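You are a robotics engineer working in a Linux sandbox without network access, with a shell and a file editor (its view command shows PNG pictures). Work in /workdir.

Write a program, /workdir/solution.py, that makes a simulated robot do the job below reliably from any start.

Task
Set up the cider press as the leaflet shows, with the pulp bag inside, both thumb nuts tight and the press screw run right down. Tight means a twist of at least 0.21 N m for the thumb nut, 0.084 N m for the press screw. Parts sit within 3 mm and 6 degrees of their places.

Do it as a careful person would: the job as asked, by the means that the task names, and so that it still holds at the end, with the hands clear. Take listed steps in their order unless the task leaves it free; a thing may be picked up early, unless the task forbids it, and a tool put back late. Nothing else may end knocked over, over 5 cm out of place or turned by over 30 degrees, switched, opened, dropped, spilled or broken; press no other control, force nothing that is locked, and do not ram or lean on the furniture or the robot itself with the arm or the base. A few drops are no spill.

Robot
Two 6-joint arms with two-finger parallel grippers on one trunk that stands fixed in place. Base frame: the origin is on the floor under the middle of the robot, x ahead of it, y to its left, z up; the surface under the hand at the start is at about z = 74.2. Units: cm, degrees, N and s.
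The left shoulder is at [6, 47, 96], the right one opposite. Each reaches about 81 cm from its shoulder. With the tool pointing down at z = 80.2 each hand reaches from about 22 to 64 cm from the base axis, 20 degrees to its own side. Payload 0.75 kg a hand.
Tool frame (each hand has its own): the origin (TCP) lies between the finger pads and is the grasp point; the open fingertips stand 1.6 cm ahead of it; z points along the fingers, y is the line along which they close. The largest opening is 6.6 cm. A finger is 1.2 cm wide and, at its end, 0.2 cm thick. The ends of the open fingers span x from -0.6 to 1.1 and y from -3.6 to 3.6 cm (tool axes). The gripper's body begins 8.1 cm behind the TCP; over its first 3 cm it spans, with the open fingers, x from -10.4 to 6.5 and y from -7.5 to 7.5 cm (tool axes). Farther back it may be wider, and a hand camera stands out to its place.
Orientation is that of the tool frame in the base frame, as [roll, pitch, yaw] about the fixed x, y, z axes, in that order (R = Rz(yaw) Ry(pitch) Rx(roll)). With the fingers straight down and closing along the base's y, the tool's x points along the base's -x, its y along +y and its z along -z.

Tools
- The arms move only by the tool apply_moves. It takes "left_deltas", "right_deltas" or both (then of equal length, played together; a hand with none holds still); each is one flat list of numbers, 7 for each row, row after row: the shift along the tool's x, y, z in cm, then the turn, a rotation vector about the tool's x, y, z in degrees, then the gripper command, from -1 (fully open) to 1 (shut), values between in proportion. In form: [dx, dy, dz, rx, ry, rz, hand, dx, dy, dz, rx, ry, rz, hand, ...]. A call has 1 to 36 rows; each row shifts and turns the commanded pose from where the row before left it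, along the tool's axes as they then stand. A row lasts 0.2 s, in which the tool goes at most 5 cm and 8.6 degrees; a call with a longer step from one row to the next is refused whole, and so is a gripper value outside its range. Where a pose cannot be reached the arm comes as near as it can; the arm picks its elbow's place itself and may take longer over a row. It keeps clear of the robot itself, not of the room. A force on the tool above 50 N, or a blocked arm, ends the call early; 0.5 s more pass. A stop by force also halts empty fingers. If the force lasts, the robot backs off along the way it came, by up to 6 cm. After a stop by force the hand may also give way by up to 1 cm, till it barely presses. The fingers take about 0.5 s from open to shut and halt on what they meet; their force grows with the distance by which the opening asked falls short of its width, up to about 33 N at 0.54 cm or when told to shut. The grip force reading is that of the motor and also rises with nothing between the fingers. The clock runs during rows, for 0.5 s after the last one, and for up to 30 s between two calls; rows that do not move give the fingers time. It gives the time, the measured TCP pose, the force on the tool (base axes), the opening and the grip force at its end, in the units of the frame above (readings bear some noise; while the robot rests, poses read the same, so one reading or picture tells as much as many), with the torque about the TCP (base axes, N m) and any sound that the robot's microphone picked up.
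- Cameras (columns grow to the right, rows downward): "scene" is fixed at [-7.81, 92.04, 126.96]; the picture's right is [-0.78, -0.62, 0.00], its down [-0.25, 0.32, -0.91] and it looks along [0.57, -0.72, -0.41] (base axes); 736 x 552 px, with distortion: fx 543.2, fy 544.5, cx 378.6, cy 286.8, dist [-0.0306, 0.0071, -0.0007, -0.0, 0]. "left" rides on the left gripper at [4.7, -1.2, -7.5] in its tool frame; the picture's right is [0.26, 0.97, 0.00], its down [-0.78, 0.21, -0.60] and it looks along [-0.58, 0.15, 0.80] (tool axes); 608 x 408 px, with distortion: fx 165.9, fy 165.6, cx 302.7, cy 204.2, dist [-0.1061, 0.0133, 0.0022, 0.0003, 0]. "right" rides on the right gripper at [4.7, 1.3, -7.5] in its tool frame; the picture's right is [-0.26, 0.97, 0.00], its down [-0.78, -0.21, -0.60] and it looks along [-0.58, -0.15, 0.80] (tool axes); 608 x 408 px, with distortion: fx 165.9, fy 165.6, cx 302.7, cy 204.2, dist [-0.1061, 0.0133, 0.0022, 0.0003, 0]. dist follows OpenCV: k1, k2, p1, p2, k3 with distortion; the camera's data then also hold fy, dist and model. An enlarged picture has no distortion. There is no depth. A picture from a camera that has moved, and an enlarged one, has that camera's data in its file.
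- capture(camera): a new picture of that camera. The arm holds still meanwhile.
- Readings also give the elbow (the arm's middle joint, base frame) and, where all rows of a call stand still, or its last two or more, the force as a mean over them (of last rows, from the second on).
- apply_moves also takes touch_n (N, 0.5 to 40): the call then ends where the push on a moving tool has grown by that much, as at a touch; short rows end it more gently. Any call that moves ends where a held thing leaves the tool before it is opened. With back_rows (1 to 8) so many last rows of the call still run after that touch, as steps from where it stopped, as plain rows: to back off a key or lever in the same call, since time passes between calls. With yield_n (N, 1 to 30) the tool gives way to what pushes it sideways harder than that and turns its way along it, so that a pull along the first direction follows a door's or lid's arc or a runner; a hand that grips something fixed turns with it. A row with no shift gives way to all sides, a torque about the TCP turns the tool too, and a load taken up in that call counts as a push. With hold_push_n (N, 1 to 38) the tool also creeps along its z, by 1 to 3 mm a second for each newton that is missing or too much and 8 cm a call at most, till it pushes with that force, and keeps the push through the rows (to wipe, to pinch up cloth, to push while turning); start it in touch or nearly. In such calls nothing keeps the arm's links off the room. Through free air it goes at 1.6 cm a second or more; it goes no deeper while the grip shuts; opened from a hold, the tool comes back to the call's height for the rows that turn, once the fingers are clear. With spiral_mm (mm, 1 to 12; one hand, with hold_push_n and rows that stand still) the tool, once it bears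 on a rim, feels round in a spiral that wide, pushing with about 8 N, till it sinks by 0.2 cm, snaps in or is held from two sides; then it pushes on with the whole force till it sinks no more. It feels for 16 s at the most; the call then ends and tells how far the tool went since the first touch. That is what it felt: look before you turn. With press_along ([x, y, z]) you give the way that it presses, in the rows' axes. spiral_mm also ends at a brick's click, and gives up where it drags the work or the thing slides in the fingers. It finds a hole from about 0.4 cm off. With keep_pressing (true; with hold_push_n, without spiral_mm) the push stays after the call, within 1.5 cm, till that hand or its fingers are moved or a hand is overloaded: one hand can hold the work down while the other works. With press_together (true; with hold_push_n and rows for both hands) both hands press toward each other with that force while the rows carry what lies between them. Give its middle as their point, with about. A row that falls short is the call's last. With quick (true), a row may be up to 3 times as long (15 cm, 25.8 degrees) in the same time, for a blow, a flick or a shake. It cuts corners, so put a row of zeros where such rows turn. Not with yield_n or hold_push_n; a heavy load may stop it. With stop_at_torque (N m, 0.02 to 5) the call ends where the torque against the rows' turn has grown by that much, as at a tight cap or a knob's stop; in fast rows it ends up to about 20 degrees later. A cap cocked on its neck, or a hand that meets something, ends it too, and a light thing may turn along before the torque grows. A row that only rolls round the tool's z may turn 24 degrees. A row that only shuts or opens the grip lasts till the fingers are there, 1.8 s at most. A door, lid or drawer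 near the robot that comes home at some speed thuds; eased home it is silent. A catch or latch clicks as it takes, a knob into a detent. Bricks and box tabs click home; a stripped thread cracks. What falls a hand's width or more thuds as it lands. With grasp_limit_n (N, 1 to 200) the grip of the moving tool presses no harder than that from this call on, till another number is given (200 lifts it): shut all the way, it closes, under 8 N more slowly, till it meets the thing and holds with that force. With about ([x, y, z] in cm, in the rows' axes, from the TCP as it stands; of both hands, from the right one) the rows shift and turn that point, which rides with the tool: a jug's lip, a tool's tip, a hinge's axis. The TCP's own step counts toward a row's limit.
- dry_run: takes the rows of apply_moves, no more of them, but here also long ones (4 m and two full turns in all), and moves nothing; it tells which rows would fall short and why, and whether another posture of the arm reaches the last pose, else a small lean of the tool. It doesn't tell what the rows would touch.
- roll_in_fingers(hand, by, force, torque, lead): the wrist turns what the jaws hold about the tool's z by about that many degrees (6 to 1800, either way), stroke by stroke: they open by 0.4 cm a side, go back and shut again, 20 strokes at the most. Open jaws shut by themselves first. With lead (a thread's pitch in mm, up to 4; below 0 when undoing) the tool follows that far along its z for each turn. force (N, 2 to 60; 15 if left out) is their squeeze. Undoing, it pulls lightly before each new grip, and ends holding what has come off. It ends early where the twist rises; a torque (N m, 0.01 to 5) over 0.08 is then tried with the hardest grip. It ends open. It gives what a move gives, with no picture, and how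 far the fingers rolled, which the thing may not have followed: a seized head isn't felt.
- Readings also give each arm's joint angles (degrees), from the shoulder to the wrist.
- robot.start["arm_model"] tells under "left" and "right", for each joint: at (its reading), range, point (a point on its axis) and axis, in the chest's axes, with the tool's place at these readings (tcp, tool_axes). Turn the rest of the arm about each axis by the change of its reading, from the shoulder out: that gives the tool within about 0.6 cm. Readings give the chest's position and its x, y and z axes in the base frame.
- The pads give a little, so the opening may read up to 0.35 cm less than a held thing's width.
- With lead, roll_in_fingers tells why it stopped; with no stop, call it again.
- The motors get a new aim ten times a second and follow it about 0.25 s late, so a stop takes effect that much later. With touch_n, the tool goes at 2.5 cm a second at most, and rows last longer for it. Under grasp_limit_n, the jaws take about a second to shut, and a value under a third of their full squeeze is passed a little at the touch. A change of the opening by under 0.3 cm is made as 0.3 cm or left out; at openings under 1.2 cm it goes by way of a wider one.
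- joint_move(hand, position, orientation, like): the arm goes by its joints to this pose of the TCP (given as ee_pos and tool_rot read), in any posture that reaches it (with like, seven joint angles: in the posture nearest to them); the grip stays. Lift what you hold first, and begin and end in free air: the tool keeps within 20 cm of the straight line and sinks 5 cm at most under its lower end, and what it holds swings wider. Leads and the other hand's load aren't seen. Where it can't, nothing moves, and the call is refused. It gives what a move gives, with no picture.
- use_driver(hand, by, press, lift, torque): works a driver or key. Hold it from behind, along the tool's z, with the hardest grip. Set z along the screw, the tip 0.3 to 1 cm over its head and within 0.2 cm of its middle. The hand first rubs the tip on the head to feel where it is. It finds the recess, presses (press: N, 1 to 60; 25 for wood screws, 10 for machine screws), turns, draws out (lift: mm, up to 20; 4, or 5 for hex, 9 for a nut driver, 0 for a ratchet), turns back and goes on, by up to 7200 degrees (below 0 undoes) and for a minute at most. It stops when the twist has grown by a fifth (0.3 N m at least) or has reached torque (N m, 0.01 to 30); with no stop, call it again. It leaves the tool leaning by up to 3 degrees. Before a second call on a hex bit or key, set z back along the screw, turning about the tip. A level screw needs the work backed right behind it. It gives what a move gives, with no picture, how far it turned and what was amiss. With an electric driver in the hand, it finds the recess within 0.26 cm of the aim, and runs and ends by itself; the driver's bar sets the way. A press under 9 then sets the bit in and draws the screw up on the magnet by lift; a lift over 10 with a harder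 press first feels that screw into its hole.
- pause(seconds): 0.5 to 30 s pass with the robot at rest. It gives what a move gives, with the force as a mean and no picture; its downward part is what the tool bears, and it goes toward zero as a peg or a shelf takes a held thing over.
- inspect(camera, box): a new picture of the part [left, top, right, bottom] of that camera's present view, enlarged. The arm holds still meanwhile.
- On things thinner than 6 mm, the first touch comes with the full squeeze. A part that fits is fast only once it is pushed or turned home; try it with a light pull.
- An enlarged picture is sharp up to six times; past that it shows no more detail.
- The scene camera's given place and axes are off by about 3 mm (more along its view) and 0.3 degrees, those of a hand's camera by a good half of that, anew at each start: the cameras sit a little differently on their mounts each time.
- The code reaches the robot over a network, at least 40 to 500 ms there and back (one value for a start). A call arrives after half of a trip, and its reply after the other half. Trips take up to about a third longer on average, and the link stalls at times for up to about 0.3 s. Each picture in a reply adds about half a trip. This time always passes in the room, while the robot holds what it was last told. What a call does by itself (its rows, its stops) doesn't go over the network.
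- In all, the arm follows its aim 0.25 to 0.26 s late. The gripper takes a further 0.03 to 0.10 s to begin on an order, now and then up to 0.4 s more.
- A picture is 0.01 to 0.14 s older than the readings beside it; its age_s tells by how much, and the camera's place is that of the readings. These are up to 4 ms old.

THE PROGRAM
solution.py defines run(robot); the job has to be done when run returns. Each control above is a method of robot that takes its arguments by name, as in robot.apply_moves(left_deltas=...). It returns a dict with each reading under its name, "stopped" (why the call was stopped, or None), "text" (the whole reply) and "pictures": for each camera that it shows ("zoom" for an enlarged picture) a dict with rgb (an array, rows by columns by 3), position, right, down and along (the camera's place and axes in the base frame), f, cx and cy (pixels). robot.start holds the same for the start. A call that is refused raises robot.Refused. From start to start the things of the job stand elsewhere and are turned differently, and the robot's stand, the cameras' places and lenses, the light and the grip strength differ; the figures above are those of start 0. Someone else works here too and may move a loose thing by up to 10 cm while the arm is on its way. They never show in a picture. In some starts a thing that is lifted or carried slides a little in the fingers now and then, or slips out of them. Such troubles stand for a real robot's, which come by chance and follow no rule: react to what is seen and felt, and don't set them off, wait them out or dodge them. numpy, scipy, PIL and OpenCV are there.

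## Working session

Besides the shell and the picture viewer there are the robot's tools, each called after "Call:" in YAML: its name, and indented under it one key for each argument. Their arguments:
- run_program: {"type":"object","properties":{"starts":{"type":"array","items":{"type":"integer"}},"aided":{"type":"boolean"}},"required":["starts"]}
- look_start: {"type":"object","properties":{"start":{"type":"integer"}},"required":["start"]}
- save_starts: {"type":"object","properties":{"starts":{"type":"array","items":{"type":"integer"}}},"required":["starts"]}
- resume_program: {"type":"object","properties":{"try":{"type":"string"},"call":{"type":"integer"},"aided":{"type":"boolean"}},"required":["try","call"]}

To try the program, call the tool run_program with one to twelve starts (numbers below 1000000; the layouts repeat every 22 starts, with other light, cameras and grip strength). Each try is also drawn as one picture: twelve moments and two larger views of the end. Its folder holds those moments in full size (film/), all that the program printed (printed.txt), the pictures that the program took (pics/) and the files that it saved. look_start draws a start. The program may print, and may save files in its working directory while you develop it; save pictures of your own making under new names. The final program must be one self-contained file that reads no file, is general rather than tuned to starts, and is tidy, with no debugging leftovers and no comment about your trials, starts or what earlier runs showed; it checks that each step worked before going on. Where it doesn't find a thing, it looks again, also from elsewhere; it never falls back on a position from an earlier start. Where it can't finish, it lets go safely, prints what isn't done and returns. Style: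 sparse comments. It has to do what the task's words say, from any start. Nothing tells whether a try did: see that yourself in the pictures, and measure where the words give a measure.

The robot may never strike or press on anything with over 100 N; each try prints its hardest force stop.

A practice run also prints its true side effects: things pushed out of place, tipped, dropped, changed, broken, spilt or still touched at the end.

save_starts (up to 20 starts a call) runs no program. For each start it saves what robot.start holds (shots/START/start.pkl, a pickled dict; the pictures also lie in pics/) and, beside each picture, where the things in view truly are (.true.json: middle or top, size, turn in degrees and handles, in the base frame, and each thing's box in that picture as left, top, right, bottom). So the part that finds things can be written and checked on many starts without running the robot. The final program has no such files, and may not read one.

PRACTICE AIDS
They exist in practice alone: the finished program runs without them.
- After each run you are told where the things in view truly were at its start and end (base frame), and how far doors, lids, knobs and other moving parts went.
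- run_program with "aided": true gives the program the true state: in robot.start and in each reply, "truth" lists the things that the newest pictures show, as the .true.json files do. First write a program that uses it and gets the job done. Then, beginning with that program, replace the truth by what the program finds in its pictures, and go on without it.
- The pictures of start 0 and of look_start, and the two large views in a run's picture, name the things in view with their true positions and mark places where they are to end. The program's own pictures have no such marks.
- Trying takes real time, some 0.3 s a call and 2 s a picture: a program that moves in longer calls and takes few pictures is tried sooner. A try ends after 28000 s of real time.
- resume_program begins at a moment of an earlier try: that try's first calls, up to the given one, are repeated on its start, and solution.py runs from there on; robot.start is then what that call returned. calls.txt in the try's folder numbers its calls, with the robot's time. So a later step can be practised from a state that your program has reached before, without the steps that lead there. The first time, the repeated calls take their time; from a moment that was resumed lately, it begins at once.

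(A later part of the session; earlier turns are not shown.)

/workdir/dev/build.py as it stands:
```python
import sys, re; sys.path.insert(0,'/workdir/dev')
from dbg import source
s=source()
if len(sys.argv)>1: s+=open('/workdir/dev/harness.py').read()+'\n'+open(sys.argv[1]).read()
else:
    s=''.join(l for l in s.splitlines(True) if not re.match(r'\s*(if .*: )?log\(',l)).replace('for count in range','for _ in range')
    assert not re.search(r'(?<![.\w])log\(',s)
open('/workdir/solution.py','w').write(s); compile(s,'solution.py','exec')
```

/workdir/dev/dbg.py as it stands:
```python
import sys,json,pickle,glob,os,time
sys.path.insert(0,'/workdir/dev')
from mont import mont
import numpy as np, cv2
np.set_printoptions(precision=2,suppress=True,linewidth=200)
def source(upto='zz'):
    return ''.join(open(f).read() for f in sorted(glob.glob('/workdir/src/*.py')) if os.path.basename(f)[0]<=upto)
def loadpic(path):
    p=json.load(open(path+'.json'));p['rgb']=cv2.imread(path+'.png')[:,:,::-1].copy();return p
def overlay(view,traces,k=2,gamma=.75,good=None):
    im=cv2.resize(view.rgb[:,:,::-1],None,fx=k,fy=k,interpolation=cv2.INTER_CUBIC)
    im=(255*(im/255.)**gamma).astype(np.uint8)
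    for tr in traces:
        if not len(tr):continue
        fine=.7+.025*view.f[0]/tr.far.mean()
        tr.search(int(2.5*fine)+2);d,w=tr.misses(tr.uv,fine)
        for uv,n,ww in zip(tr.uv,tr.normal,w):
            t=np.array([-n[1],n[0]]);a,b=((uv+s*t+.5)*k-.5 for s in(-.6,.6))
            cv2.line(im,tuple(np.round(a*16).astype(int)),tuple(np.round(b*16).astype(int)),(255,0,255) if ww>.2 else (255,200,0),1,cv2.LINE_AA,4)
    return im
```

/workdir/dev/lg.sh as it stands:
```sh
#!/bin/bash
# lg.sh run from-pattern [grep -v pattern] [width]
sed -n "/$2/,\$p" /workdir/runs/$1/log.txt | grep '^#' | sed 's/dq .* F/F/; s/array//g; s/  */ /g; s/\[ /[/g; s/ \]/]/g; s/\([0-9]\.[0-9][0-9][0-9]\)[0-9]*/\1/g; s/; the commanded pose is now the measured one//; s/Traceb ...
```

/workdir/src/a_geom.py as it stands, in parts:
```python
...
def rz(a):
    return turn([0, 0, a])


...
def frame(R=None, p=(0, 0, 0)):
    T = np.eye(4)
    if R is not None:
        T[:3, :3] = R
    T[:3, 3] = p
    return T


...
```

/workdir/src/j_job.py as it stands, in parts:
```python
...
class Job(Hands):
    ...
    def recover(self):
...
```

Call:
resume_program:
  try: "029_start91"
  call: 693
  aided: true

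```text
start 91: the program ran to its end; ended at 1456 s after 59 calls; force stops 0; side effects: none; picture: runs/030_start91/film.png
truly, at the start (base frame, cm): press base middle [54.2, -3.7, 84.6], turned -90.0 degrees; oak stave middle [30.3, -25.0, 81.9], turned -91.0 degrees; oak stave middle [30.2, -30.6, 81.9], turned -91.0 degrees; oak stave middle [30.0, -36.1, 81.9], turned -91.0 degrees; oak stave middle [29.9, -41.7, 81.9], turned -91.0 degrees; oak stave middle [29.7, -47.3, 81.9], turned -91.0 degrees; oak stave middle [38.3, -25.2, 81.9], turned -91.0 degrees; oak stave middle [38.1, -30.8, 81.9], turned -91.0 degrees; oak stave middle [38.0, -36.3, 81.9], turned -91.0 degrees; oak stave middle [37.9, -41.9, 81.9], turned -91.0 degrees; oak stave middle [37.7, -47.5, 81.9], turned -91.0 degrees; top hoop middle [50.4, 35.6, 75.9], turned 144.0 degrees; pulp bag middle [58.9, 18.1, 81.0], turned -170.0 degrees; pressing plate middle [44.5, 19.7, 76.3], turned 173.0 degrees; crossbeam middle [33.9, 24.2, 75.9], turned -86.0 degrees; thumb nut middle [36.7, 4.1, 75.6], turned -29.0 degrees
truly, at the end (base frame, cm): press base middle [35.2, 10.0, 84.6], turned -119.0 degrees; oak stave middle [31.2, 12.3, 83.5], turned 61.0 degrees; oak stave middle [37.0, 15.0, 83.5], turned -11.0 degrees; oak stave middle [31.9, 5.9, 83.5], turned -47.0 degrees; oak stave middle [40.7, 6.9, 83.5], turned -119.0 degrees; oak stave middle [34.9, 4.3, 83.5], turned -11.0 degrees; oak stave middle [30.5, 9.0, 83.5], turned 98.0 degrees; oak stave middle [33.7, 14.6, 83.5], turned 25.0 degrees; oak stave middle [40.0, 13.3, 83.5], turned -47.0 degrees; oak stave middle [41.3, 10.3, 83.5], turned -83.0 degrees; oak stave middle [38.2, 4.6, 83.5],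 turned -155.0 degrees; top hoop middle [50.4, 35.6, 75.9], turned 144.0 degrees; pulp bag middle [58.9, 18.1, 81.0], turned -170.0 degrees; pressing plate middle [35.7, 29.4, 76.3], turned -161.0 degrees; crossbeam middle [45.5, 51.4, 75.9], turned -25.0 degrees; thumb nut middle [39.7, 39.5, 75.6], turned 13.0 degrees
```

```bash
cd /workdir; dev/lg.sh 030_start91 '^#' 'trial\|score\|guesses\|close_in' 150 | head -48;  cat > dev/m_r.py <<'E'
TRIES=6
def PATCH(J):
    J.misses=0; J.bound={J.screw:[J.bound[J.screw][0]@frame(rz(a)) for a in range(0,180,20)]}; J.recover()
E
cp runs/029_start60/mh_0918.pkl tmp/cp_0918_x.pkl; echo "/workdir/tmp/cp_0918_x.pkl screw" > dev/resume.txt; python3 dev/build.py dev/m_r.py
```

```text
#693 t0 improvised left [] 0
#693 t0 improvised right [-16.5, -16.7, -16.8, -16.9, -16.9] 808
#693 t0 fetch stave right -21.011 False
#693 t0 push stave [-0.24 -3.29 0.]
#694 t1340 mv l 13 [25.77 35.26 109.07] err [-0.22 0.26 0.26] F [1. -1. 1.] 
#696 t1345 mv r 18 [33.8 -37.91 82.05] err [-0.23 0.01 -0.19] F [1. 0. 1.] 
#697 t1346 mv r 4 [34.07 -37.98 80.89] err [0.03 -0.07 0.04] F [1. 1. 1.] 
#698 t1347 mv r 3 [34.08 -37.95 80.24] err [0.04 -0.03 -0.] F [1. 0. 1.] 
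#699 t1349 mv r 4 [34.02 -37.9 78.86] err [-0.02 0.02 0.01] F [1. -0. 1.] 
#700 t1350 mv r 3 [34.14 -37.96 78.26] err [0.1 -0.05 0.02] F [-2. -0. 2.] 
#701 t1353 mv r 10 [33.88 -41.14 78.41] err [0.08 0.07 0.16] F [2. 0. -1.] 
#702 t1355 mv r 6 [33.94 -40.23 83.52] err [-0.02 -0.09 0.11] F [-0. 0. -3.] 
#703 t1359 mv r 17 [34.48 -48.54 101.55] err [-0.15 0.02 -0.12] F [-0. 0. -2.] 
#705 t1363 mv r 14 [34.14 -57.89 99.18] err [0.13 -0.03 -0.19] F [1. -0. 1.] 
#707 t1368 mv r 23 [32.51 -38.33 100.09] err [0.15 -0.02 0.04] F [2. 1. -0.] 
#708 t1368 search stave 2.783 [33.54 -46.98 76.5] [-0.04 1. -0.01]
#708 t1368 found stave TE[-1.06 -0.26 0.19] tilt 90/90
#708 t1368 fetch stave right -1.967 False
#709 t1381 mv l 15 [25.95 15.68 108.58] err [-0.05 -0.32 -0.48] F [-1. 2. -0.] 
#709 t1381 pick right stave [0. 0.37 1.] tilt 2.359 cant 0.0 cost 0.0 -1.967
#710 t1386 mv r 24 [32.83 -52.06 82.95] err [0.01 0.14 -0.1] F [1. 0. 1.] 
#711 t1386 ob 1 r f435 stave 0.93 [-0.1 -0.13 -0.35 0.58 1.62 0.3] TE[-1.17 -0.39 -0.1] tilt 90/90
#712 t1388 mv r 5 [32.97 -52.34 80.56] err [0.11 0.01 0.04] F [-1. 1. 1.] 
#713 t1390 mv r 3 [32.89 -52.3 79.91] err [-0. 0.05 -0.02] F [1. 0. 2.] 
#714 t1390 ob 2 r f411 stave 0.92 [0.02 -0.01 -0.06 0.04 0.24 0.01] TE[-1.16 -0.4 -0.15] tilt 90/90
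#715 t1392 mv r 4 [32.86 -52.38 78.24] err [-0.11 -0.01 -0.03] F [1. -0. 1.] 
#716 t1393 mv r 3 [32.88 -52.39 77.57] err [-0.12 -0.02 -0.1] F [-1. 0. 1.] 
#717 t1394 mv r 2 [33.1 -52.36 77.83] err [0.1 0.01 0.16] F [2. -1. -1.] 
#718 t1395 mv r 2 [32.98 -52.32 77.62] err [-0.02 0.04 -0.05] F [0. -1. 1.] 
#719 t1396 grip stave 2.48 2.555
#720 t1398 mv r 6 [31.63 -52.33 81.25] err [0.07 -0.01 0.15] F [2. 0. -2.] 
#721 t1403 mv r 19 [36.77 -7.37 101.8] err [-0.02 -0.25 -0.71] F [-3. -3. -2.] 
#722 t1407 mv l 16 [49.71 9.57 115.93] err [0.18 0.07 -0.21] F [-1. 0. 1.] 
#724 t1412 mv l 15 [35.62 8.11 104.86] err [0.05 0.13 -0.79] F [0. -0. 0.] 
#724 t1412 mv l 31 [35.62 8.11 104.86] err [0.05 0.13 -0.79] F [0. -0. 0.] 
#725 t1412 ob 3 l f582 stave 0.98 [0.12 0.09 -0.04 -0.53 0.95 -0.2] TE[-0.59 -0.4 -0.17] tilt 109/71
#725 t1412 ob 4 l f582 stave 0.97 [-0.05 -0.21 -0.08 -0.54 0.97 -0.17] TE[-0.46 -0.31 -0.14] tilt 109/71
#725 t1412 ob 5 l f582 stave 0.97 [0.28 0.4 -0. -0.53 0.92 -0.22] TE[-0.72 -0.49 -0.21] tilt 109/71
#725 t1412 ob 6 l f582 stave 0.96 [0.23 -0.36 -0.14 -0.39 0.71 1.77] TE[-0.31 -0.07 -0.14] tilt 109/71
#725 t1412 ob 7 l f582 stave 0.97 [0.19 0.63 0.06 -0.63 0.91 -1.45] TE[-0.85 -0.65 -0.22] tilt 109/71
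#726 t1414 mv l 4 [35.44 5.86 104.57] err [-0.09 -0.1 -0.23] F [-2. 1. -0.] 
#727 t1415 mv l 3 [35.5 5.41 104.55] err [0.03 0.01 -0.06] F [-2. 1. 0.] 
#728 t1415 ob 8 l f506 stave 0.96 [0.03 0.01 -0.01 0.03 -0.06 0.08] TE[-0.58 -0.39 -0.18] tilt 109/71
#728 t1415 ob 9 l f506 stave 0.94 [-0. -0.14 -0.03 0. 0.02 0.64] TE[-0.41 -0.16 -0.14] tilt 109/71
#728 t1415 ob 10 l f506 stave 0.95 [0.16 0.19 0.01 0.05 -0.13 -0.08] TE[-0.72 -0.59 -0.22] tilt 109/71
#728 t1415 ob 11 l f506 stave 0.86 [-0.11 0.06 0.07 -0.22 0.87 0.05] TE[-0.19 0.44 0.] tilt 109/71
#728 t1415 ob 12 l f506 stave 0.91 [0.12 0.38 0.05 -0.01 -0.05 -1.07] TE[-0.89 -0.76 -0.25] tilt 109/71
#729 t1417 mv l 4 [35.28 3.54 103.94] err [0.03 0.03 -0.06] F [-2. 2. -0.] 
```

Call:
resume_program:
  try: "029_start60"
  call: 918
  aided: true

```text
start 60: the program ran to its end; ended at 1672 s after 101 calls; force stops 0; side effects: none; picture: runs/031_start60/film.png
truly, at the start (base frame, cm): press base middle [59.8, 15.0, 83.3], turned 168.0 degrees; oak stave middle [29.9, 2.4, 80.6], turned -83.0 degrees; oak stave middle [30.6, -3.2, 80.6], turned -83.0 degrees; oak stave middle [31.2, -8.9, 80.6], turned -83.0 degrees; oak stave middle [31.9, -14.5, 80.6], turned -83.0 degrees; oak stave middle [32.6, -20.2, 80.6], turned -83.0 degrees; oak stave middle [38.0, 3.4, 80.6], turned -83.0 degrees; oak stave middle [38.7, -2.3, 80.6], turned -83.0 degrees; oak stave middle [39.3, -7.9, 80.6], turned -83.0 degrees; oak stave middle [40.0, -13.6, 80.6], turned -83.0 degrees; oak stave middle [40.6, -19.3, 80.6], turned -83.0 degrees; top hoop middle [48.4, 66.7, 74.4], turned -74.0 degrees; pulp bag middle [54.2, 45.8, 79.7], turned -111.0 degrees; pressing plate middle [41.7, 46.1, 74.9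], turned 180.0 degrees; crossbeam middle [29.3, 49.0, 74.4], turned -99.0 degrees; thumb nut middle [25.7, 20.3, 74.2], turned -160.0 degrees
truly, at the end (base frame, cm): press base middle [44.7, 22.8, 83.3], turned -163.0 degrees; oak stave middle [40.5, 25.4, 82.2], turned 53.0 degrees; oak stave middle [46.7, 27.3, 82.2], turned -18.0 degrees; oak stave middle [50.6, 21.9, 82.2], turned -90.0 degrees; oak stave middle [46.6, 16.6, 82.2], turned -163.0 degrees; oak stave middle [40.3, 18.8, 82.2], turned -55.0 degrees; oak stave middle [39.4, 22.1, 82.2], turned -91.0 degrees; oak stave middle [43.3, 27.4, 82.2], turned 18.0 degrees; oak stave middle [49.6, 25.2, 82.2], turned -55.0 degrees; oak stave middle [49.4, 18.7, 82.2], turned -126.0 degrees; oak stave middle [43.1, 16.7, 82.2], turned -19.0 degrees; top hoop middle [44.9, 22.0, 87.7], turned -115.0 degrees; pulp bag middle [45.0, 22.2, 82.4], turned -152.0 degrees; pressing plate middle [44.9, 21.9, 88.1], turned 137.0 degrees; crossbeam middle [45.1, 22.0, 91.1], turned 17.0 degrees; thumb nut middle [56.1, 25.5, 92.5], turned 177.0 degrees
```

```bash
cd /workdir && ls && wc -l src/*.py && ls runs | tail -20
```

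```text
bak
dev
pics
runs
shots
solution.py
src
start0
tmp
   109 src/a_geom.py
   115 src/b_solid.py
   164 src/c_view.py
   135 src/d_parts.py
   205 src/e_belief.py
   286 src/f_arm.py
   194 src/g_find.py
   349 src/h_bench.py
   654 src/i_hands.py
   311 src/j_job.py
  2522 total
027_start17
027_start18
027_start19
028_start12
028_start13
028_start15
028_start36
028_start38
028_start39
028_start41
029_start34
029_start35
029_start37
029_start40
029_start58
029_start60
029_start63
029_start91
030_start91
031_start60
```

```bash
cd /workdir && export OMP_NUM_THREADS=1 OPENBLAS_NUM_THREADS=1 && python3 dev/build.py && wc solution.py && (python3 -m pyflakes solution.py 2>&1 | head); cat tmp/t3.py; cat tmp/t5.py; grep -n "tight at" runs/031_start60/log.txt | tail -3; tail -5 runs/031_start60/printed.txt
```

```text
  2491  16403 131067 solution.py
python3.13: No module named pyflakes
exec(open('/workdir/dev/fake.py').read())
import traceback
_r=Arm.roll
def roll(s,to,step=23.5,**o):_r(s,to,step,**o);s.cnt=getattr(s,'cnt',0)+bool(o);return bool(o) and s.cnt%3==0
Arm.roll=roll
for n in map(int,sys.argv[1:]):
    J,F=kit(n);LOG.clear();t0=time.time()
    J.tighten=lambda t:True;_rp=F.reply;F.reply=lambda:{**_rp(),"left_wrist_force":[0,0,-60]}
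    for name,(_,f,*a) in list(zip(NAMES,J.steps()))[2:]:
        Rec.stage=name
        try:f(*a)
        except Trouble as e:print('TROUBLE',name,e,[x.name for x in traceback.extract_tb(e.__traceback__)][1:],why(e));break
        if name=='tow':cv2.imwrite(f'/workdir/tmp/c{n:02d}.png',chart(J,3,title=str(n)));print(n,'tow t %.0f cpu %.0f'%(F.t,time.time()-t0),[l[1] for l in LOG if l[0]=='grip'])
    print(n,'t %.0f cpu %.0f flips %d'%(F.t,time.time()-t0,getattr(F,'flips',0)),' '.join('%s%s%.0f%s'%(l[1][:2],l[2][0].upper(),-l[3],'*'*l[4]) for l in LOG if l[0]=='fetch'),[round(l[1],2) for l in LOG if l[0]=='tight way'],flush=True)
exec(open('/workdir/dev/fake.py').read())
import traceback
for n in map(int,sys.argv[2:]):
  for seed in range(int(sys.argv[1])):
    R=np.random.default_rng(100*n+seed);J,F=kit(n);LOG.clear();t0=time.time()
    a=R.uniform(-3,3);d=np.r_[R.uniform(-3,3,2),0];M=frame(rz(a),d)
    for p in J.belief.parts:
        if p.parent is None and p.known:p.start=M@p.local();J.belief.x[p.slot]=0
    J.top=np.ascontiguousarray(J.top[cells(at(inv(M),CHART.reshape(-1,3)))].reshape(100,150));J.chart_table(J.top)
    try:
        J.make_room();r='ok'
    except Trouble as e:r='TROUBLE %s %s'%(e,[x.name for x in traceback.extract_tb(e.__traceback__)][1:])
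    cv2.imwrite(f'/workdir/tmp/z{n:02d}_{seed}.png',chart(J,3,title=f'{n}_{seed}'))
    g=[l[1] for l in LOG if l[0]=='grip']
    for s,P in zip(J.staves,POCKETS):s.put(J.base,J.base.sized(P@shift(z=POCKET_FLOOR)),SEATED)
    ms=[]
    for p,z in((J.hoop,12.5),(J.bag,2.6),(J.plate,12.55),(J.beam,16),(J.nuts[0],17.5),(J.nuts[1],17.5)):
        ms.append(round(J.plan_grip(J.left,p,GRIPS[p.name])[0]));p.put(J.base,J.base.sized(shift(z=z)),SEATED)
    print(n,seed,r,'cpu %.0f'%(time.time()-t0),g,'lack %.1f inland %.0f'%(J.lack(J.base.pose()),J.inland()[cells(J.base.point())]),ms,flush=True)
164:#1018 t1668 tight at 0.17849335789400556
```

```bash
cd /workdir && cat src/i_hands.py
```

```text
class Grip:
    """A hold on a part: the point between the pads, how far ahead of the TCP it lies, and the hand's axes.

    The hand may come with a lean and a skew, which the part takes on about the pivot as the pads shut."""

    def __init__(self, point, width, tilt=0.0, ahead=0.0, way=0.0, play=1.8, lie=np.eye(3), lean=0.0, skew=0.0,
                 favour=0.0, pivot=(0, 0, 0)):
        self.point, self.width, self.ahead, self.play = point, width, ahead, play
        self.axes, pivot = lie.T @ downward(point, tilt, way)[:3, :3], shift(*pivot) @ shift(z=ahead)
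        self.lean = pivot @ frame(turn([lean, 0, 0] + skew * downward(point, tilt)[2, :3])) @ inv(pivot)
        self.cost = tilt / 25 + abs(lean) / 3 + abs(skew) / 10 - favour
        self.cant = norm(turn_of(self.lean[:3, :3]))

    def hold(self, scale):
        return frame(self.axes, np.multiply(self.point, scale)) @ shift(z=-self.ahead)

    def pose(self, scale):
        return self.hold(scale) @ self.lean

    def opening(self, scale):
        return min(self.width * scale + self.play, 6.6)


def way_back(T):
    """The way in which a hand at T best comes off what is between its pads."""
    return -T[:3, 2] if T[2, 2] > -0.52 else unit(UP - T[:3, 1] * T[2, 1])


def low_grip(y, floor, width, tilt):
    """A grip whose fingertips just clear the floor."""
    return Grip((0, y, floor + 0.25 + 0.6 * np.cos(tilt * RAD) + np.sin(tilt * RAD)), width, tilt, 1.05)


def cross_grips(rest, points, axis, width, tilts=(0, 15, 30, 45, 56)):
    """Grips from above across a limb, along this axis, of a part that rests thus."""
    return [Grip(at(inv(rest), [x, y, max(z, low_grip(0, 0, 0, tilt).point[2])]), width, tilt, 1.05,
                 heading(rest[:3, axis]) + way, 1.3 + abs(skew) / 12, rest[:3, :3], skew=skew)
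            for x, y, z in at(rest, points) for tilt in tilts for way in (0, 180) for skew in about(28 * (tilt > 40), 28)]


TILTS = (0, 15, 30)
# The grips by which the left hand fits each part, and all those by which a hand can take it.
GRIPS = {"stave": [Grip((0, 0, STAVE_LENGTH - 0.3), 0.96, 15, way=180, play=2.0)],
         "hoop": [low_grip(y, 0.75, 1.65, tilt) for tilt in TILTS for y in (-5.6, 5.6)],
         "bag": [Grip((0, 0, 11 + tilt / 500), 1.9, tilt, 1.05) for tilt in (*TILTS, 42, 52)],
         "plate": [low_grip(0, 0.85, 4.4, tilt) for tilt in TILTS],
         "beam": [low_grip(0, 0, 2.92, tilt) for tilt in TILTS]
         + [Grip((0, 0, 1.15), 2.92, ahead=1.05, play=1.2, lean=lean) for lean in (-11, 11)],
         "nut": [low_grip(0, 0.15, 2.9, 0)],
         "screw": [Grip((0, 0, 0), 2.68, ahead=0.8)]}
HANDLES = {"stave": GRIPS["stave"] + [Grip((0, 0, STAVE_LENGTH - 6.5), 0.96, 62, play=2.0, favour=6)]
           + [Grip((0, 0, STAVE_LENGTH - 0.9), width, tilt, 1.05, way, 1.3, favour=-1.5)
              for width, way in ((0.96, 0), (2.5, 90)) for tilt in (-18, 0, 18)]
           + [grip for rest, width in zip(RESTS["stave"], (2.5, 0.96))
              for grip in cross_grips(rest, [(0, 0, z) for z in (4.5, 2.6, 1.0)], 2, width)],
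           "hoop": GRIPS["hoop"] + cross_grips(RESTS["hoop"][1], [(0, 6.33, 0.6)], 0, 0.25, TILTS),
           "bag": GRIPS["bag"],
           "plate": GRIPS["plate"] + [low_grip(0, 0.85, 4.4, 45)]
           + [Grip((-3.3, 0, 0.39), 0.77, 90, 1.05, 0, 6, turn([90 * k, 0, 0]), 24 * k, pivot=(0, -2.4 * k, 4.3)) for k in (-1, 1)],
           "beam": GRIPS["beam"] + [grip for rest, width in zip(RESTS["beam"], (2.92, 1.5, 2.92))
                                    for grip in cross_grips(rest, [(-7, 0, 0.75), (7, 0, 0.75)], 0, width, (25, 45))],
           "nut": [low_grip(0, 0, 2.9, tilt) for tilt in (*TILTS, 40, 52)],
           "screw": [grip for spin in (-7, 7) for points, axis, width in (([(0, 0, z) for z in (-6, -7.5, -8.7)], 2, 1.22),
                                                                          ([(x, 0, 0) for x in (-3.1, 3.1)], 0, 0.8))
                     for grip in cross_grips(lying(85, 0, spin, 1.34), points, axis, width)]}
# Where the pads can meet on each part: the middle and half sizes of a box, the turn of their line from y, and the width.
PINCHES = {"stave": [((0, 0, 3), (1, 0, 2.7), (0, 0, 0), 0.96), ((0, 0, 3), (0, 0.45, 2.7), (0, 0, 90), 2.5)],
           "hoop": [((0, 5.6, 1.6), 0, (0, 0, 0), 1.65), ((0, 6.33, 0.4), 0, (0, 0, 0), 0.25), ((6, 0, 0.93), 0, (90, 0, 0), 1.86)],
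           "bag": [((0, 0, 10.7), (0.2, 0, 0.4), (0, 0, 0), 1.9)],
           "plate": [((0, 0, 2), (0.3, 0, 0.6), (0, 0, 0), 4.4), ((3.3, 0, 0.39), (0.6, 0, 0), (90, 0, 0), 0.77)],
           "beam": [((6.5, 0, 0.75), (5, 0, 0.6), (0, 0, 0), 2.92), ((7, 0, 0.75), (4.5, 1.1, 0), (90, 0, 0), 1.5)],
           "nut": [((0, 0, 0.68), (0.2, 0, 0.65), (0, 0, 0), 2.9), ((0, 0, 0.68), (1.1, 0, 0), (90, 0, 0), 1.35)],
           "screw": [pinch for a in range(0, 180, 15) for pinch in (((0, 0, -5.7), (0, 0, 3.3), (0, 0, a), 1.22),
                                                                    ((3.1, 0, 0), (0.7, 0, 0), (a, 0, 0), 0.8))]}


def pinch_grip(pinch, u):
    """The grip at a pinch that is given by seven numbers between -1 and 1."""
    middle, half, lie, width = pinch
    tilt, lean, skew = 200 * u[3], 28 * u[4] ** 3, 28 * u[5] ** 3
    grip = Grip(middle + half * u[:3], width, tilt, 1.05, 180 * (u[6] > 0), 1.1 + np.hypot(lean, skew) / 14, turn(lie), lean, skew)
    grip.cost = (grip.cant / 15) ** 2
    return grip


class Hands(Bench):
    def best_turn(self, arm, part, T, G, opening, rise=3.0, ignore=(), roll=None, step=0):
        """Merit of the best of the part's like turns at T, for a hand that holds it at G, and that turn."""
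        best = (-1000, -1000, np.eye(4))
        ignore = [part, *ignore] + [self.bag] * (part is self.plate and self.bag.parent is self.base)
        for like in part.likes(step):
            E = T @ like @ G
            if E[2, 2] < -0.25:
                merit = self.merit(arm, E, ignore, opening) + min(arm.spare(moved(E, rise * UP)) - 5, 0)
                merit -= 0 if roll is None else abs(arm.joints_for(E)[5] - roll) / 3
                best = max(best, (merit - part.heavy * arm.strain(E), merit, like), key=lambda choice: choice[0])
        return best[1:]

    def rate(self, arm, part, T, grip):
        return self.best_turn(arm, part, T, grip.pose(self.scale), grip.opening(self.scale), ignore=self.belief.arms)[0]

    def rate_held(self, arm, part, T, grip, rise=3.0):
        return self.best_turn(arm, part, T, grip.hold(self.scale), grip.width + 0.8, rise, self.belief.arms)[0]

    def plan_grip(self, arm, part, grips, goal=None, rise=3.0):
        """The best grip for taking the part from where it is and setting it at the goal, and the merit of taking it."""
        best = (-np.inf, -np.inf, None)
        for grip in sorted(grips, key=lambda grip: grip.cost):
            if best[0] > -1.5 - grip.cost:
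                break
            G = grip.pose(self.scale)
            merit, like = self.best_turn(arm, part, part.pose(), G, grip.opening(self.scale), ignore=self.belief.arms)
            score = merit - grip.cost + 3 * min(merit + 5, 0) - part.heavy * arm.strain(part.pose() @ like @ G)
            if goal is not None and score > best[0]:
                score += self.rate_held(arm, part, goal, grip, rise)
            best = max(best, (score, merit, grip), key=lambda choice: choice[0])
        return best[1:]

    def close_in(self, arm, T, point=(0, 0, 0), tolerance=0.1, way=UP):
        """Comes down to T in shrinking steps, until the point of the hand is over its place."""
        miss = np.inf
        for k in range(7):
            stopped = arm.glide(T if k else moved(T, 0.6 * way), 1.0 if k else 1.5) or ""
            before, miss = miss, at(T, point) - at(arm.pose(), point)
            log("close_in", miss, gap(arm.pose(), T)[3:])
            if "force" in stopped or k > 1 and norm(miss) > 1 and norm(miss - before) < 0.3:
                raise Trouble(f"the {arm.side} hand met something")
            if k and (norm(miss - 0.7 * way * (miss @ way)) < tolerance or arm.force @ way > 22 and norm(miss) < 0.7):
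                break

    def shut_on(self, arm, part, width, cant=0):
        arm.fingers(0)
        log("grip", part.name, arm.opening, width * self.scale)
        if not -0.65 < arm.opening - width * self.scale < (0.6 if part is self.bag else 0.35) + cant / 30:
            raise Trouble(f"the {arm.side} hand missed the {part.name}")
        arm.held = min(arm.opening, width * self.scale)

    def attach(self, arm, part, grip):
        """Shuts the hand on the part, which the pads centre."""
        self.shut_on(arm, part, grip.width, grip.cant)
        G = grip.hold(self.scale)
        slip, across = gap(G, inv(part.pose()) @ arm.pose() @ inv(grip.lean)), G[:3, 1]
        slip = np.r_[slip[:3] - across * (slip[:3] @ across), across * (slip[3:] @ across)]
        part.put(arm, inv(nudge(G, slip)), IN_HAND)

    def sight(self, arm, part, doubt=NUDGED, marks=()):
        """Checks from where the hand is that the part, and what carries it, is still there."""
        parts = [part, *marks] + [part.parent] * isinstance(part.parent, Part)
        parts[-1].doubt(doubt * [1, 1, 1, 1, 1, parts[-1].period > 0])
        shares = self.belief.observe(arm, arm.picture(part.body(), 20), parts, 0.45)
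        if shares[part] < 0.45:
            lost = parts[-1] if shares[parts[-1]] < 0.45 else part
            lost.known = False
            raise Trouble(f"the {lost.name} is not where it was")

    def approach(self, arm, part, grip):
        """From where the open hand best comes to this grip."""
        T, hold = part.pose() @ grip.pose(self.scale), part.pose() @ grip.hold(self.scale)

        def clear(way):
            return min(self.clearance(arm, T, (), grip.opening(self.scale), np.outer([0.7, 1.5, 3, 5], way)), 0.3)

        return max([way_back(T if T[2, 2] > -0.52 else hold), way_back(T), -T[:3, 2], UP], key=clear)

    def pick(self, arm, part, grip):
        G, opening = grip.pose(self.scale), grip.opening(self.scale)
        merit, like = self.best_turn(arm, part, part.pose(), G, opening)
        if merit < -12:
            raise Trouble(f"the {arm.side} hand cannot get at the {part.name}")
        stray = part.parent is None and (part is self.screw or not part.resting(part.start))
        part.relabel(like)
        arm.grip, way = 1 - opening / 3.3, self.approach(arm, part, grip)
        log("pick", arm.side, part.name, np.round(grip.point, 2), "tilt", angle((part.pose() @ G)[:3, 2], -UP), "cant", grip.cant, "cost", grip.cost, merit)
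        posture = arm.joints_for(part.pose() @ G)
        for back in [5 * way + 7 * UP] * (part.parent is self.rack and arm is self.right) + [5 * way]:
            self.travel(arm, arm.within(moved(part.pose() @ G, back)), posture)
            self.sight(arm, part, STRAYED if stray else NUDGED)
        on_table = part.parent is None and part.body()[:, 2].min() < self.table + 1.2
        try:
            self.close_in(arm, moved(part.pose() @ G, 2.2 * way), tolerance=0.2, way=way)
            self.sight(arm, part, JOGGED)
            self.close_in(arm, part.pose() @ G, (0, 0, 1), 0.12, way)
            if arm.off(part.pose() @ G) > 0.7:
                raise Trouble(f"the {arm.side} hand does not get down to the {part.name}")
            self.attach(arm, part, grip)
        except Trouble:
            grip.cost += 1.5 * part.known
            self.misses += 1
            raise
        self.misses = 0
        for reach in (49 if part.heavy else np.inf, 45, 38):
            if on_table:
                self.draw_in(arm, reach)
            way = self.way_up(arm, arm.pose()) if on_table else UP
            lift = next((k for k in (3.5, 7, 10) if self.clearance(arm, moved(arm.pose(), k * way)) > 0.3), 13)
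            T = arm.within(moved(arm.pose(), lift * way))
            arm.glide(T, 1.2)
            if not on_table or (T - arm.pose())[2, 3] < 1.6:
                break

    def draw_in(self, arm, reach):
        """Slides the load to within this reach of the shoulder, which cannot raise much at full stretch."""
        T, home = moved(arm.pose(), 0.8 * UP), flat(arm.shoulder - arm.pose()[:3, 3])
        steps = [k * bearing(heading(home) + a) for a in about(60, 15) for k in (3, 6, 9, 12, 15)] * int(norm(home) > reach + 2)
        free = [d for d in steps if arm.spare(moved(T, d)) > 3 and self.clearance(arm, T, sweep=np.linspace(0, d, 8)[1:]) > 0.6]
        if free:
            arm.glide(moved(T, min(free, key=lambda d: max(norm(home - d), reach) + 0.05 * norm(d))), 2.0)

    def let_go(self, arm, part, parent, sigma):
        ground = shift(z=self.table) if parent is None else parent.pose()
        part.put(parent, inv(ground) @ part.pose(), sigma)
        arm.fingers(arm.opening + 0.8)
        arm.glide(arm.within(moved(arm.pose(), 4 * way_back(arm.pose()))), 1.5)

    def check_hold(self, arm, part, marks=(), points=None):
        """Looks at a held part, with the marks beside it, and follows it if it has slid in the fingers."""
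        belief, T, rocks, parts = self.belief, part.local(), part is self.hoop, [part, *marks]
        part.doubt(IN_HAND * [1.2, 1, 1.4, 1 + 1.5 * rocks, 1, 1])
        x, P = belief.x, belief.P
        away = unit(part.point(z=part.level) - arm.camera()[:3, 3]) @ part.ground()[:3, :3]
        depths = [np.r_[0.45 * k * away, 0, 0, 0] for k in about(2 * (part in self.staves), 1)]
        shares = belief.best_fit(arm, arm.picture(part.body() if points is None else points, 14), parts, part.slot, depths, 1)
        if marks and max(map(shares.get, marks)) < 0.4:
            self.base.known = False
            raise Trouble("the base is not where it was")
        share = shares[part]
        if share < (0.75 if rocks else 0.62):
            first = (share + 0.08, belief.x, belief.P)
            belief.x, belief.P = x, P
            part.doubt(3 * IN_HAND)
            guesses = [gap(T, frame(turn([b, a, 0])) @ T) for a in about(40, 8) for b in about(8 * rocks, 8)]
            share = belief.best_fit(arm, arm.picture(part.body(), 45), parts, part.slot, guesses)[part]
            log("slid", part.name, first[0] - 0.08, share, gap(T, part.local()))
            share, belief.x, belief.P = max(first, (share, belief.x, belief.P), key=lambda fit: fit[0])
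        if share < 0.4:
            raise Unseen(f"the {part.name} does not show in the {part.parent.side} hand")

    def lower(self, arm, part, goal, depth, marks=(), push=0.4, foot=(0, 0, 0), roll=None, rim=0.0):
        """Lowers the held part to goal(), a seat this deep; gives how far it stayed above it.

        A shallow seat that seems to be missed is compared with its rim, which is felt that far aside."""
        def hand(height, aside=0):
            return moved(goal() @ twist @ inv(part.local()), height * UP + aside)

        def sink(height, aside=0, **options):
            arm.glide(hand(height, aside), 0.5, free=False, **options)
            return (at(part.pose(), foot) - at(goal() @ twist, foot))[2]
< truncated lines 250-411 >
...self, part, rest, grip):
        """The pose of the hand, as near to straight down as can be, that has this grip on the resting part."""
        return min((rest @ like @ grip.hold(self.scale) for like in part.likes()), key=lambda E: E[2, 2])

    def ways_down(self, part, rest, movers, most):
        """Poses from which the part comes to this rest, with who can hold it so: the rest itself, then tipped ones."""
        yield rest, {arm: [grip for grip in grips if self.steepest(part, rest, grip)[2, 2] < -0.34] for arm, grips in movers.items()}
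        ways = []
        for arm, grips in movers.items():
            for grip, tilt in product(grips, (63, 50)):
                E = self.steepest(part, rest, grip)
                tip = max(angle(E[:3, 2], -UP) - tilt, 0)
                R = frame(turn(tip * unit(np.cross(UP, E[:3, 2]))))
                low = part.body(R @ rest)[:, 2].min()
                drop = max(low - at(R @ E, arm.shape(grip.width * self.scale + 0.8))[:, 2].min() + 0.1, 0)
                if 0 < tip + 15 * drop < most:
                    ways.append((tip + 15 * drop + 5 * grip.cant / 15, (arm, tilt), moved(R @ rest, (drop - low) * UP), {arm: [grip]}))
        ways.sort(key=lambda way: way[0])
        for k, (_, kind, lie, able) in enumerate(ways):
            if all(kind != way[1] for way in ways[:k]):
                yield lie, able

    def spot_for(self, part, user, wanted, barred=np.inf, movers=None, most=0):
        """An arm and its grips to lay the part on a free place from which the user takes it by a wanted grip, and that place."""
        movers = movers or {arm: self.usable(arm, part) for arm in (user, self.other(user))}
        for rest in part.rests()[:None if most else 1]:
            takes = [grip for grip in wanted if (self.steepest(part, rest, grip) @ grip.lean)[2, 2] < -0.4]
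            for lie, able in self.ways_down(part, rest, movers, most) if takes else ():
                reach = max(angle(self.steepest(part, rest, grip)[:3, 2], -UP) for grip in takes) / 4
                for T in self.places(part, lie, user, reach, barred) if any(able.values()) else ():
                    goal = moved(T, self.table * UP)
                    for arm, grips in able.items():
                        if (any(self.rate_held(arm, part, goal @ lie, grip) > -4.5 for grip in grips)
                                and any(self.rate(user, part, goal @ rest, grip) > -4.5 for grip in takes)):
                            return arm, part, T @ lie, grips
        return None

    def better_spot(self, part, movers):
        """A move that brings the part nearer to the left hand's grip on it, or at least into the open."""
        aims = [(self.left, GRIPS[part.name], 45), (self.right, self.passing(part), 45)]
        aims += [(arm, self.handles(part), most) for most in (45, 100) for arm in self.belief.arms[::-1 if part is self.screw else 1]]
        for user, wanted, most in aims if any(movers.values()) else ():
            move = self.spot_for(part, user, wanted, movers=movers, most=most)
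            if move:
                return move
        return None

    def shift_part(self, arm, part, spot, grips):
        self.park(self.other(arm))
        if part.parent is not arm:
            self.pick(arm, part, self.plan_grip(arm, part, grips, moved(spot, self.table * UP))[1])
        self.set_down(arm, part, spot)

    def pusher(self, part, way):
        """The better arm and its pose, a little too high, with the shut fingers squarely behind the part; or None."""
        middle = part.body().mean(0)
        line = flat(middle) + min(part.body()[:, 2].min() + 1.5, middle[2]) * UP - np.outer(np.arange(16, 0, -0.1), way)
        tip = next((p for p in line if part.distance([p]) < 1.1), line[0])
        poses = [downward(tip + 0.4 * UP, tilt, heading(way) + a) @ shift(-0.2, 0, -1.65)
                 for tilt in (0, 25, 45) for a in (90, 270, 0, 180) if part.distance([tip + 0.6 * way]) < 0.62]
        choices = [(self.merit(arm, T, self.belief.arms, 0) - T[2, 2], arm, T) for arm in self.belief.arms for T in poses]
        merit, *choice = max(choices, key=lambda choice: choice[0], default=[-np.inf])
        return choice if merit > -6 else None

    def plan_push(self, part):
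        """An arm, its pose behind the part and the shortest free slide that brings the part to where a hand can grip it."""
        body, others, grips = part.body() + 0.3 * UP, [p for p in self.belief.known if p is not part], self.handles(part)
        along, wedged = heading(np.linalg.eigh(np.cov(body.T))[1][:, -1]), min(0, *(p.distance(body) for p in others))
        ways = [(way, *start) for way in map(bearing, along + np.arange(0, 360, 15)) if (start := self.pusher(part, way))]
        edge, middle = self.inland(), body.mean(0)
        for k in range(1, 21):
            ways = [(way, arm, T) for way, arm, T in ways if edge[cells(middle + k * way)] >= min(4, edge[cells(middle)])
                    and min(p.distance(body + k * way) for p in others) > wedged - 0.25
                    and self.merit(arm, moved(T, (k + 1) * way), [part, *self.belief.arms], 0) > -8]
            for way, arm, T in ways if k % 2 == 0 else ():
                if any(self.rate(arm, part, moved(part.pose(), k * way + 0.2 * UP), grip) > -5 for grip in grips):
                    return arm, moved(T, -0.35 * UP), (k + 1.3) * way
        return None

    def push(self, part):
        """Slides a part out of a tight place with the shut fingers; tells whether there was a way."""
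        plan, self.misses = part.parent is None and self.plan_push(part), 0
        log("push", part.name, plan and plan[2])
        if plan:
            arm, T, slide = plan
            self.park(self.other(arm))
            arm.fingers(0)
            self.travel(arm, arm.within(moved(T, 4 * UP)))
            self.close_in(arm, moved(T, 2 * UP), tolerance=0.2)
            self.close_in(arm, T, (0, 0, 1.65), 0.12)
            arm.glide(moved(T, slide), 0.5, free=False, touch_n=18)
            part.put(None, moved(part.local(), slide), ANYHOW)
            part.known = False
            arm.glide(arm.within(moved(arm.pose(), 5 * UP - unit(slide))), 1.5)
        return bool(plan)

    def fetch(self, part, goal, rise=3.0):
        """Gets the part into the left hand: at once, from the right hand, or after laying it in a better place."""
        left, right, wanted = self.left, self.right, GRIPS[part.name]
        for _ in range(6):
            if not part.known:
                self.find_again(part)
            if part.parent is right:
                self.hand_over(part)
            if part.parent is left:
                return
            arm, (merit, grip) = left, self.plan_grip(left, part, wanted, goal, rise)
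            passing = self.passing(part) if merit < -5.5 else []
            other = self.plan_grip(right, part, passing)
            if other[0] > merit:
                arm, (merit, grip) = right, other
            if merit < -5.5 and self.misses > 1 and self.push(part):
                continue
            move = merit < -5.5 and (self.better_spot(part, {a: self.usable(a, part) for a in (left, right)})
                                     or self.better_spot(part, {a: self.improvised(a, part) for a in (left, right)}))
            log("fetch", part.name, arm.side, merit, bool(move))
            if move:
                self.shift_part(*move)
            elif merit > -12:
                self.park(self.other(arm), 16 if arm is right and part.point()[1] < -12 else 35)
                self.pick(arm, part, grip)
            elif not self.push(part):
                break
        raise Trouble(f"no hand can get at the {part.name}")

    def towed(self, hitch, way):
        """The base's poses, centimetre by centimetre, while its ring is drawn along a line at this bearing."""
        front, back = (flat(self.base.point(*r * bearing(hitch))) for r in (RING, -RING))
        for _ in range(36):
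            along = unit(front - back) * RING * self.scale
            yield frame(rz(heading(along) - hitch), front - along + self.table * UP)
            front, back = front + bearing(way), front - 2 * along

    def ring_hold(self, T, hitch, flip, tilt):
        """The left hand on the ring of a base at T, leaning as far as its reach demands."""
        tip = at(T, (RING * bearing(hitch) + 3.0 * UP) * self.scale)
        for lean in range(0, 36, 2):
            R = turn(lean * bearing(heading(tip - self.left.shoulder) - 90)) @ T[:3, :3]
            E = frame(R, tip) @ downward((0, 0, 0), tilt, hitch + flip) @ shift(z=-1.65)
            if self.left.spare(moved(E, 3 * UP)) > 6:
                break
        return E

    def tows(self, lack):
        """Ways to draw the base until nothing lacks, the cheapest first, with the parts that must make way."""
        costs = {self.plate: 1.5, self.hoop: 2, self.beam: 2, self.bag: 2, **dict.fromkeys(self.nuts, 1)}
        things = [p for p in self.aboard(None) if p is not self.base]
        home, now, found = heading(self.left.shoulder - self.base.point()), distances(self.base.body()), []
        for hitch in (-126, -90, -54, 54, 90, 126):
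            facing = heading(self.base.pose()[:3, 0]) + hitch
            for way in facing + np.arange(-50, 51, 10) if abs(wrap(facing - home)) < 75 else ():
                track = list(self.towed(hitch, way))
                end = next((k for k, T in enumerate(track) if lack(T) < -0.8), None)
                if not end:
                    continue
                swept = np.concatenate([self.base.body(T) for T in track[1:end + 1]])
                lane = distances(swept)
                blockers = [p for p in things if lane[cells(p.body())].min() < min(2.2, now[cells(p.body())].min())]
                cost = end / 15 + abs(way - facing) / 40 + 0.3 * max(15 - self.inland()[cells(track[end][:3, 3])], 0)
                if self.top[cells(swept[swept[:, 2] < self.table + 1])].mean() > 0.995 and all(p in costs for p in blockers):
                    found += [(cost + sum(costs[p] for p in moving), hitch, track[:end + 1], moving, swept)
                              for moving in (blockers, blockers + [self.bag])[:1 + (self.bag in set(things) - set(blockers))]]
        return sorted(found, key=lambda tow: tow[0])

    def plan_tow(self, lack, tilts):
        left, base = self.left, self.base
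        aboard = [base, self.right] + self.aboard(base)
        for _, hitch, track, blockers, swept in self.tows(lack):
            choices = []
            for hold in product([hitch], (-90, 90), tilts):
                poses = [self.ring_hold(T, *hold) for T in track[::3] + track[-1:]]
                own = min(base.distance(at(E, BODY_CLOUD), T) for E, T in zip(poses, track[::3] + track[-1:]))
                choices.append((min(self.merit(left, E, aboard + blockers, 3.2) for E in poses) + 20 * min(own - 1.2, 0),
                                hold, np.concatenate([at(E, BODY_CLOUD) for E in poses])))
            merit, hold, hand = max(choices, key=lambda choice: choice[0])
            if merit < -5:
                continue
            moves, places = [], {part: part.start for part in blockers}
            for part in sorted(blockers, key=lambda p: -np.ptp(p.points[:, :2])):
                barred = np.r_[swept, hand[hand[:, 2] < part.body()[:, 2].max() + 2.5], right_of(0)]
                move = self.spot_for(part, left, GRIPS[part.name], distances(barred))
                if move is None:
                    break
                moves.append(move)
                part.start = move[2]
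            for part, start in places.items():
                part.start = start
            if len(moves) == len(blockers):
                return hold, track, moves
        return None

    def draw(self, hold, track):
        """Draws the base along the track by its ring, with as much force as it turns out to need."""
        left, base = self.left, self.base
        poses = [self.ring_hold(T, *hold) for T in track]
        way, pull, press, done = unit(flat(gap(poses[0], poses[-1]))), 18.0, 4.0, 0
        for end in (*range(1, len(poses) - 1, 2), len(poses) - 1):
            force = pull * way - (press + 0.5 * pull * np.tan(angle(poses[end][:3, 2], -UP) * RAD)) * UP
            stopped = left.follow([left.pulling(E, force) for E in poses[done:end + 1]], free=False)
            lag, rise = gap(left.pose(), poses[end])[:3] @ np.c_[way, -UP]
            log("towed", end, pull, lag, left.force, left.opening, gap(left.pose(), poses[end])[2:])
            pull, press, done = np.clip(pull + 12 * lag, 0, 42), np.clip(press + 8 * rise, 0, 16), end
            if stopped or lag > 3:
                break
        base.put(None, moved(track[done], -self.table * UP), [1.5, 1.5, 0.1, 0.2, 0.2, 5])
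        left.glide(left.pose(), 1.0, free=False)
        return track[:done + 1]

    def tow(self, lack):
        """Draws the base toward the left arm until lack(its pose) is gone."""
        left, base = self.left, self.base
        for _ in range(12):
            plans = (self.plan_tow(lambda T: lack(T) - share * lack(base.pose()), tilts)
                     for tilts in ((0,), (-15, 15)) for share in (0, 0.6))
            plan = lack(base.pose()) > 0.5 and next(filter(None, plans), None)
            if not plan:
                break
            hold, track, moves = plan
            log("tow", hold, len(track), track[-1][:3, 3], [(m[0].side, m[1].name, m[2][:2, 3]) for m in moves])
            for move in moves:
                self.shift_part(*move)
            self.park(self.right)
            left.fingers(3.2)
            self.travel(left, self.viewpoint(left, base))
            self.sight(left, base)
            if norm(base.point() - track[0][:3, 3]) > 1.5:
                continue
            self.travel(left, moved(self.ring_hold(base.pose(), *hold), 3.5 * UP))
            self.sight(left, base)
            self.close_in(left, moved(self.ring_hold(base.pose(), *hold), 2.3 * UP), tolerance=0.2)
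            self.close_in(left, self.ring_hold(base.pose(), *hold), tolerance=0.25)
            left.fingers(0)
            log("rim", left.opening)
            track = self.draw(hold, track)
            left.fingers(3.2)
            left.glide(left.within(moved(left.pose(), 4 * UP)), 1.5)
            left.glide(left.within(moved(left.pose(), 15 * UP)))
            self.travel(left, self.viewpoint(left, base))
            guesses = [gap(track[-1], T @ frame(rz(a))) for T in track[::-3] for a in about(16, 8)]
            self.belief.best_fit(left, left.picture(np.r_[base.body(), base.body(track[0])], 10), [base], base.slot, guesses)
            self.sight(left, base, JOGGED)
            log("base at", base.point(), heading(base.pose()[:3, 0]), heading(track[-1][:3, 0]), lack(base.pose()))
        if lack(base.pose()) > 2:
            raise Trouble("the base does not come within reach")
```

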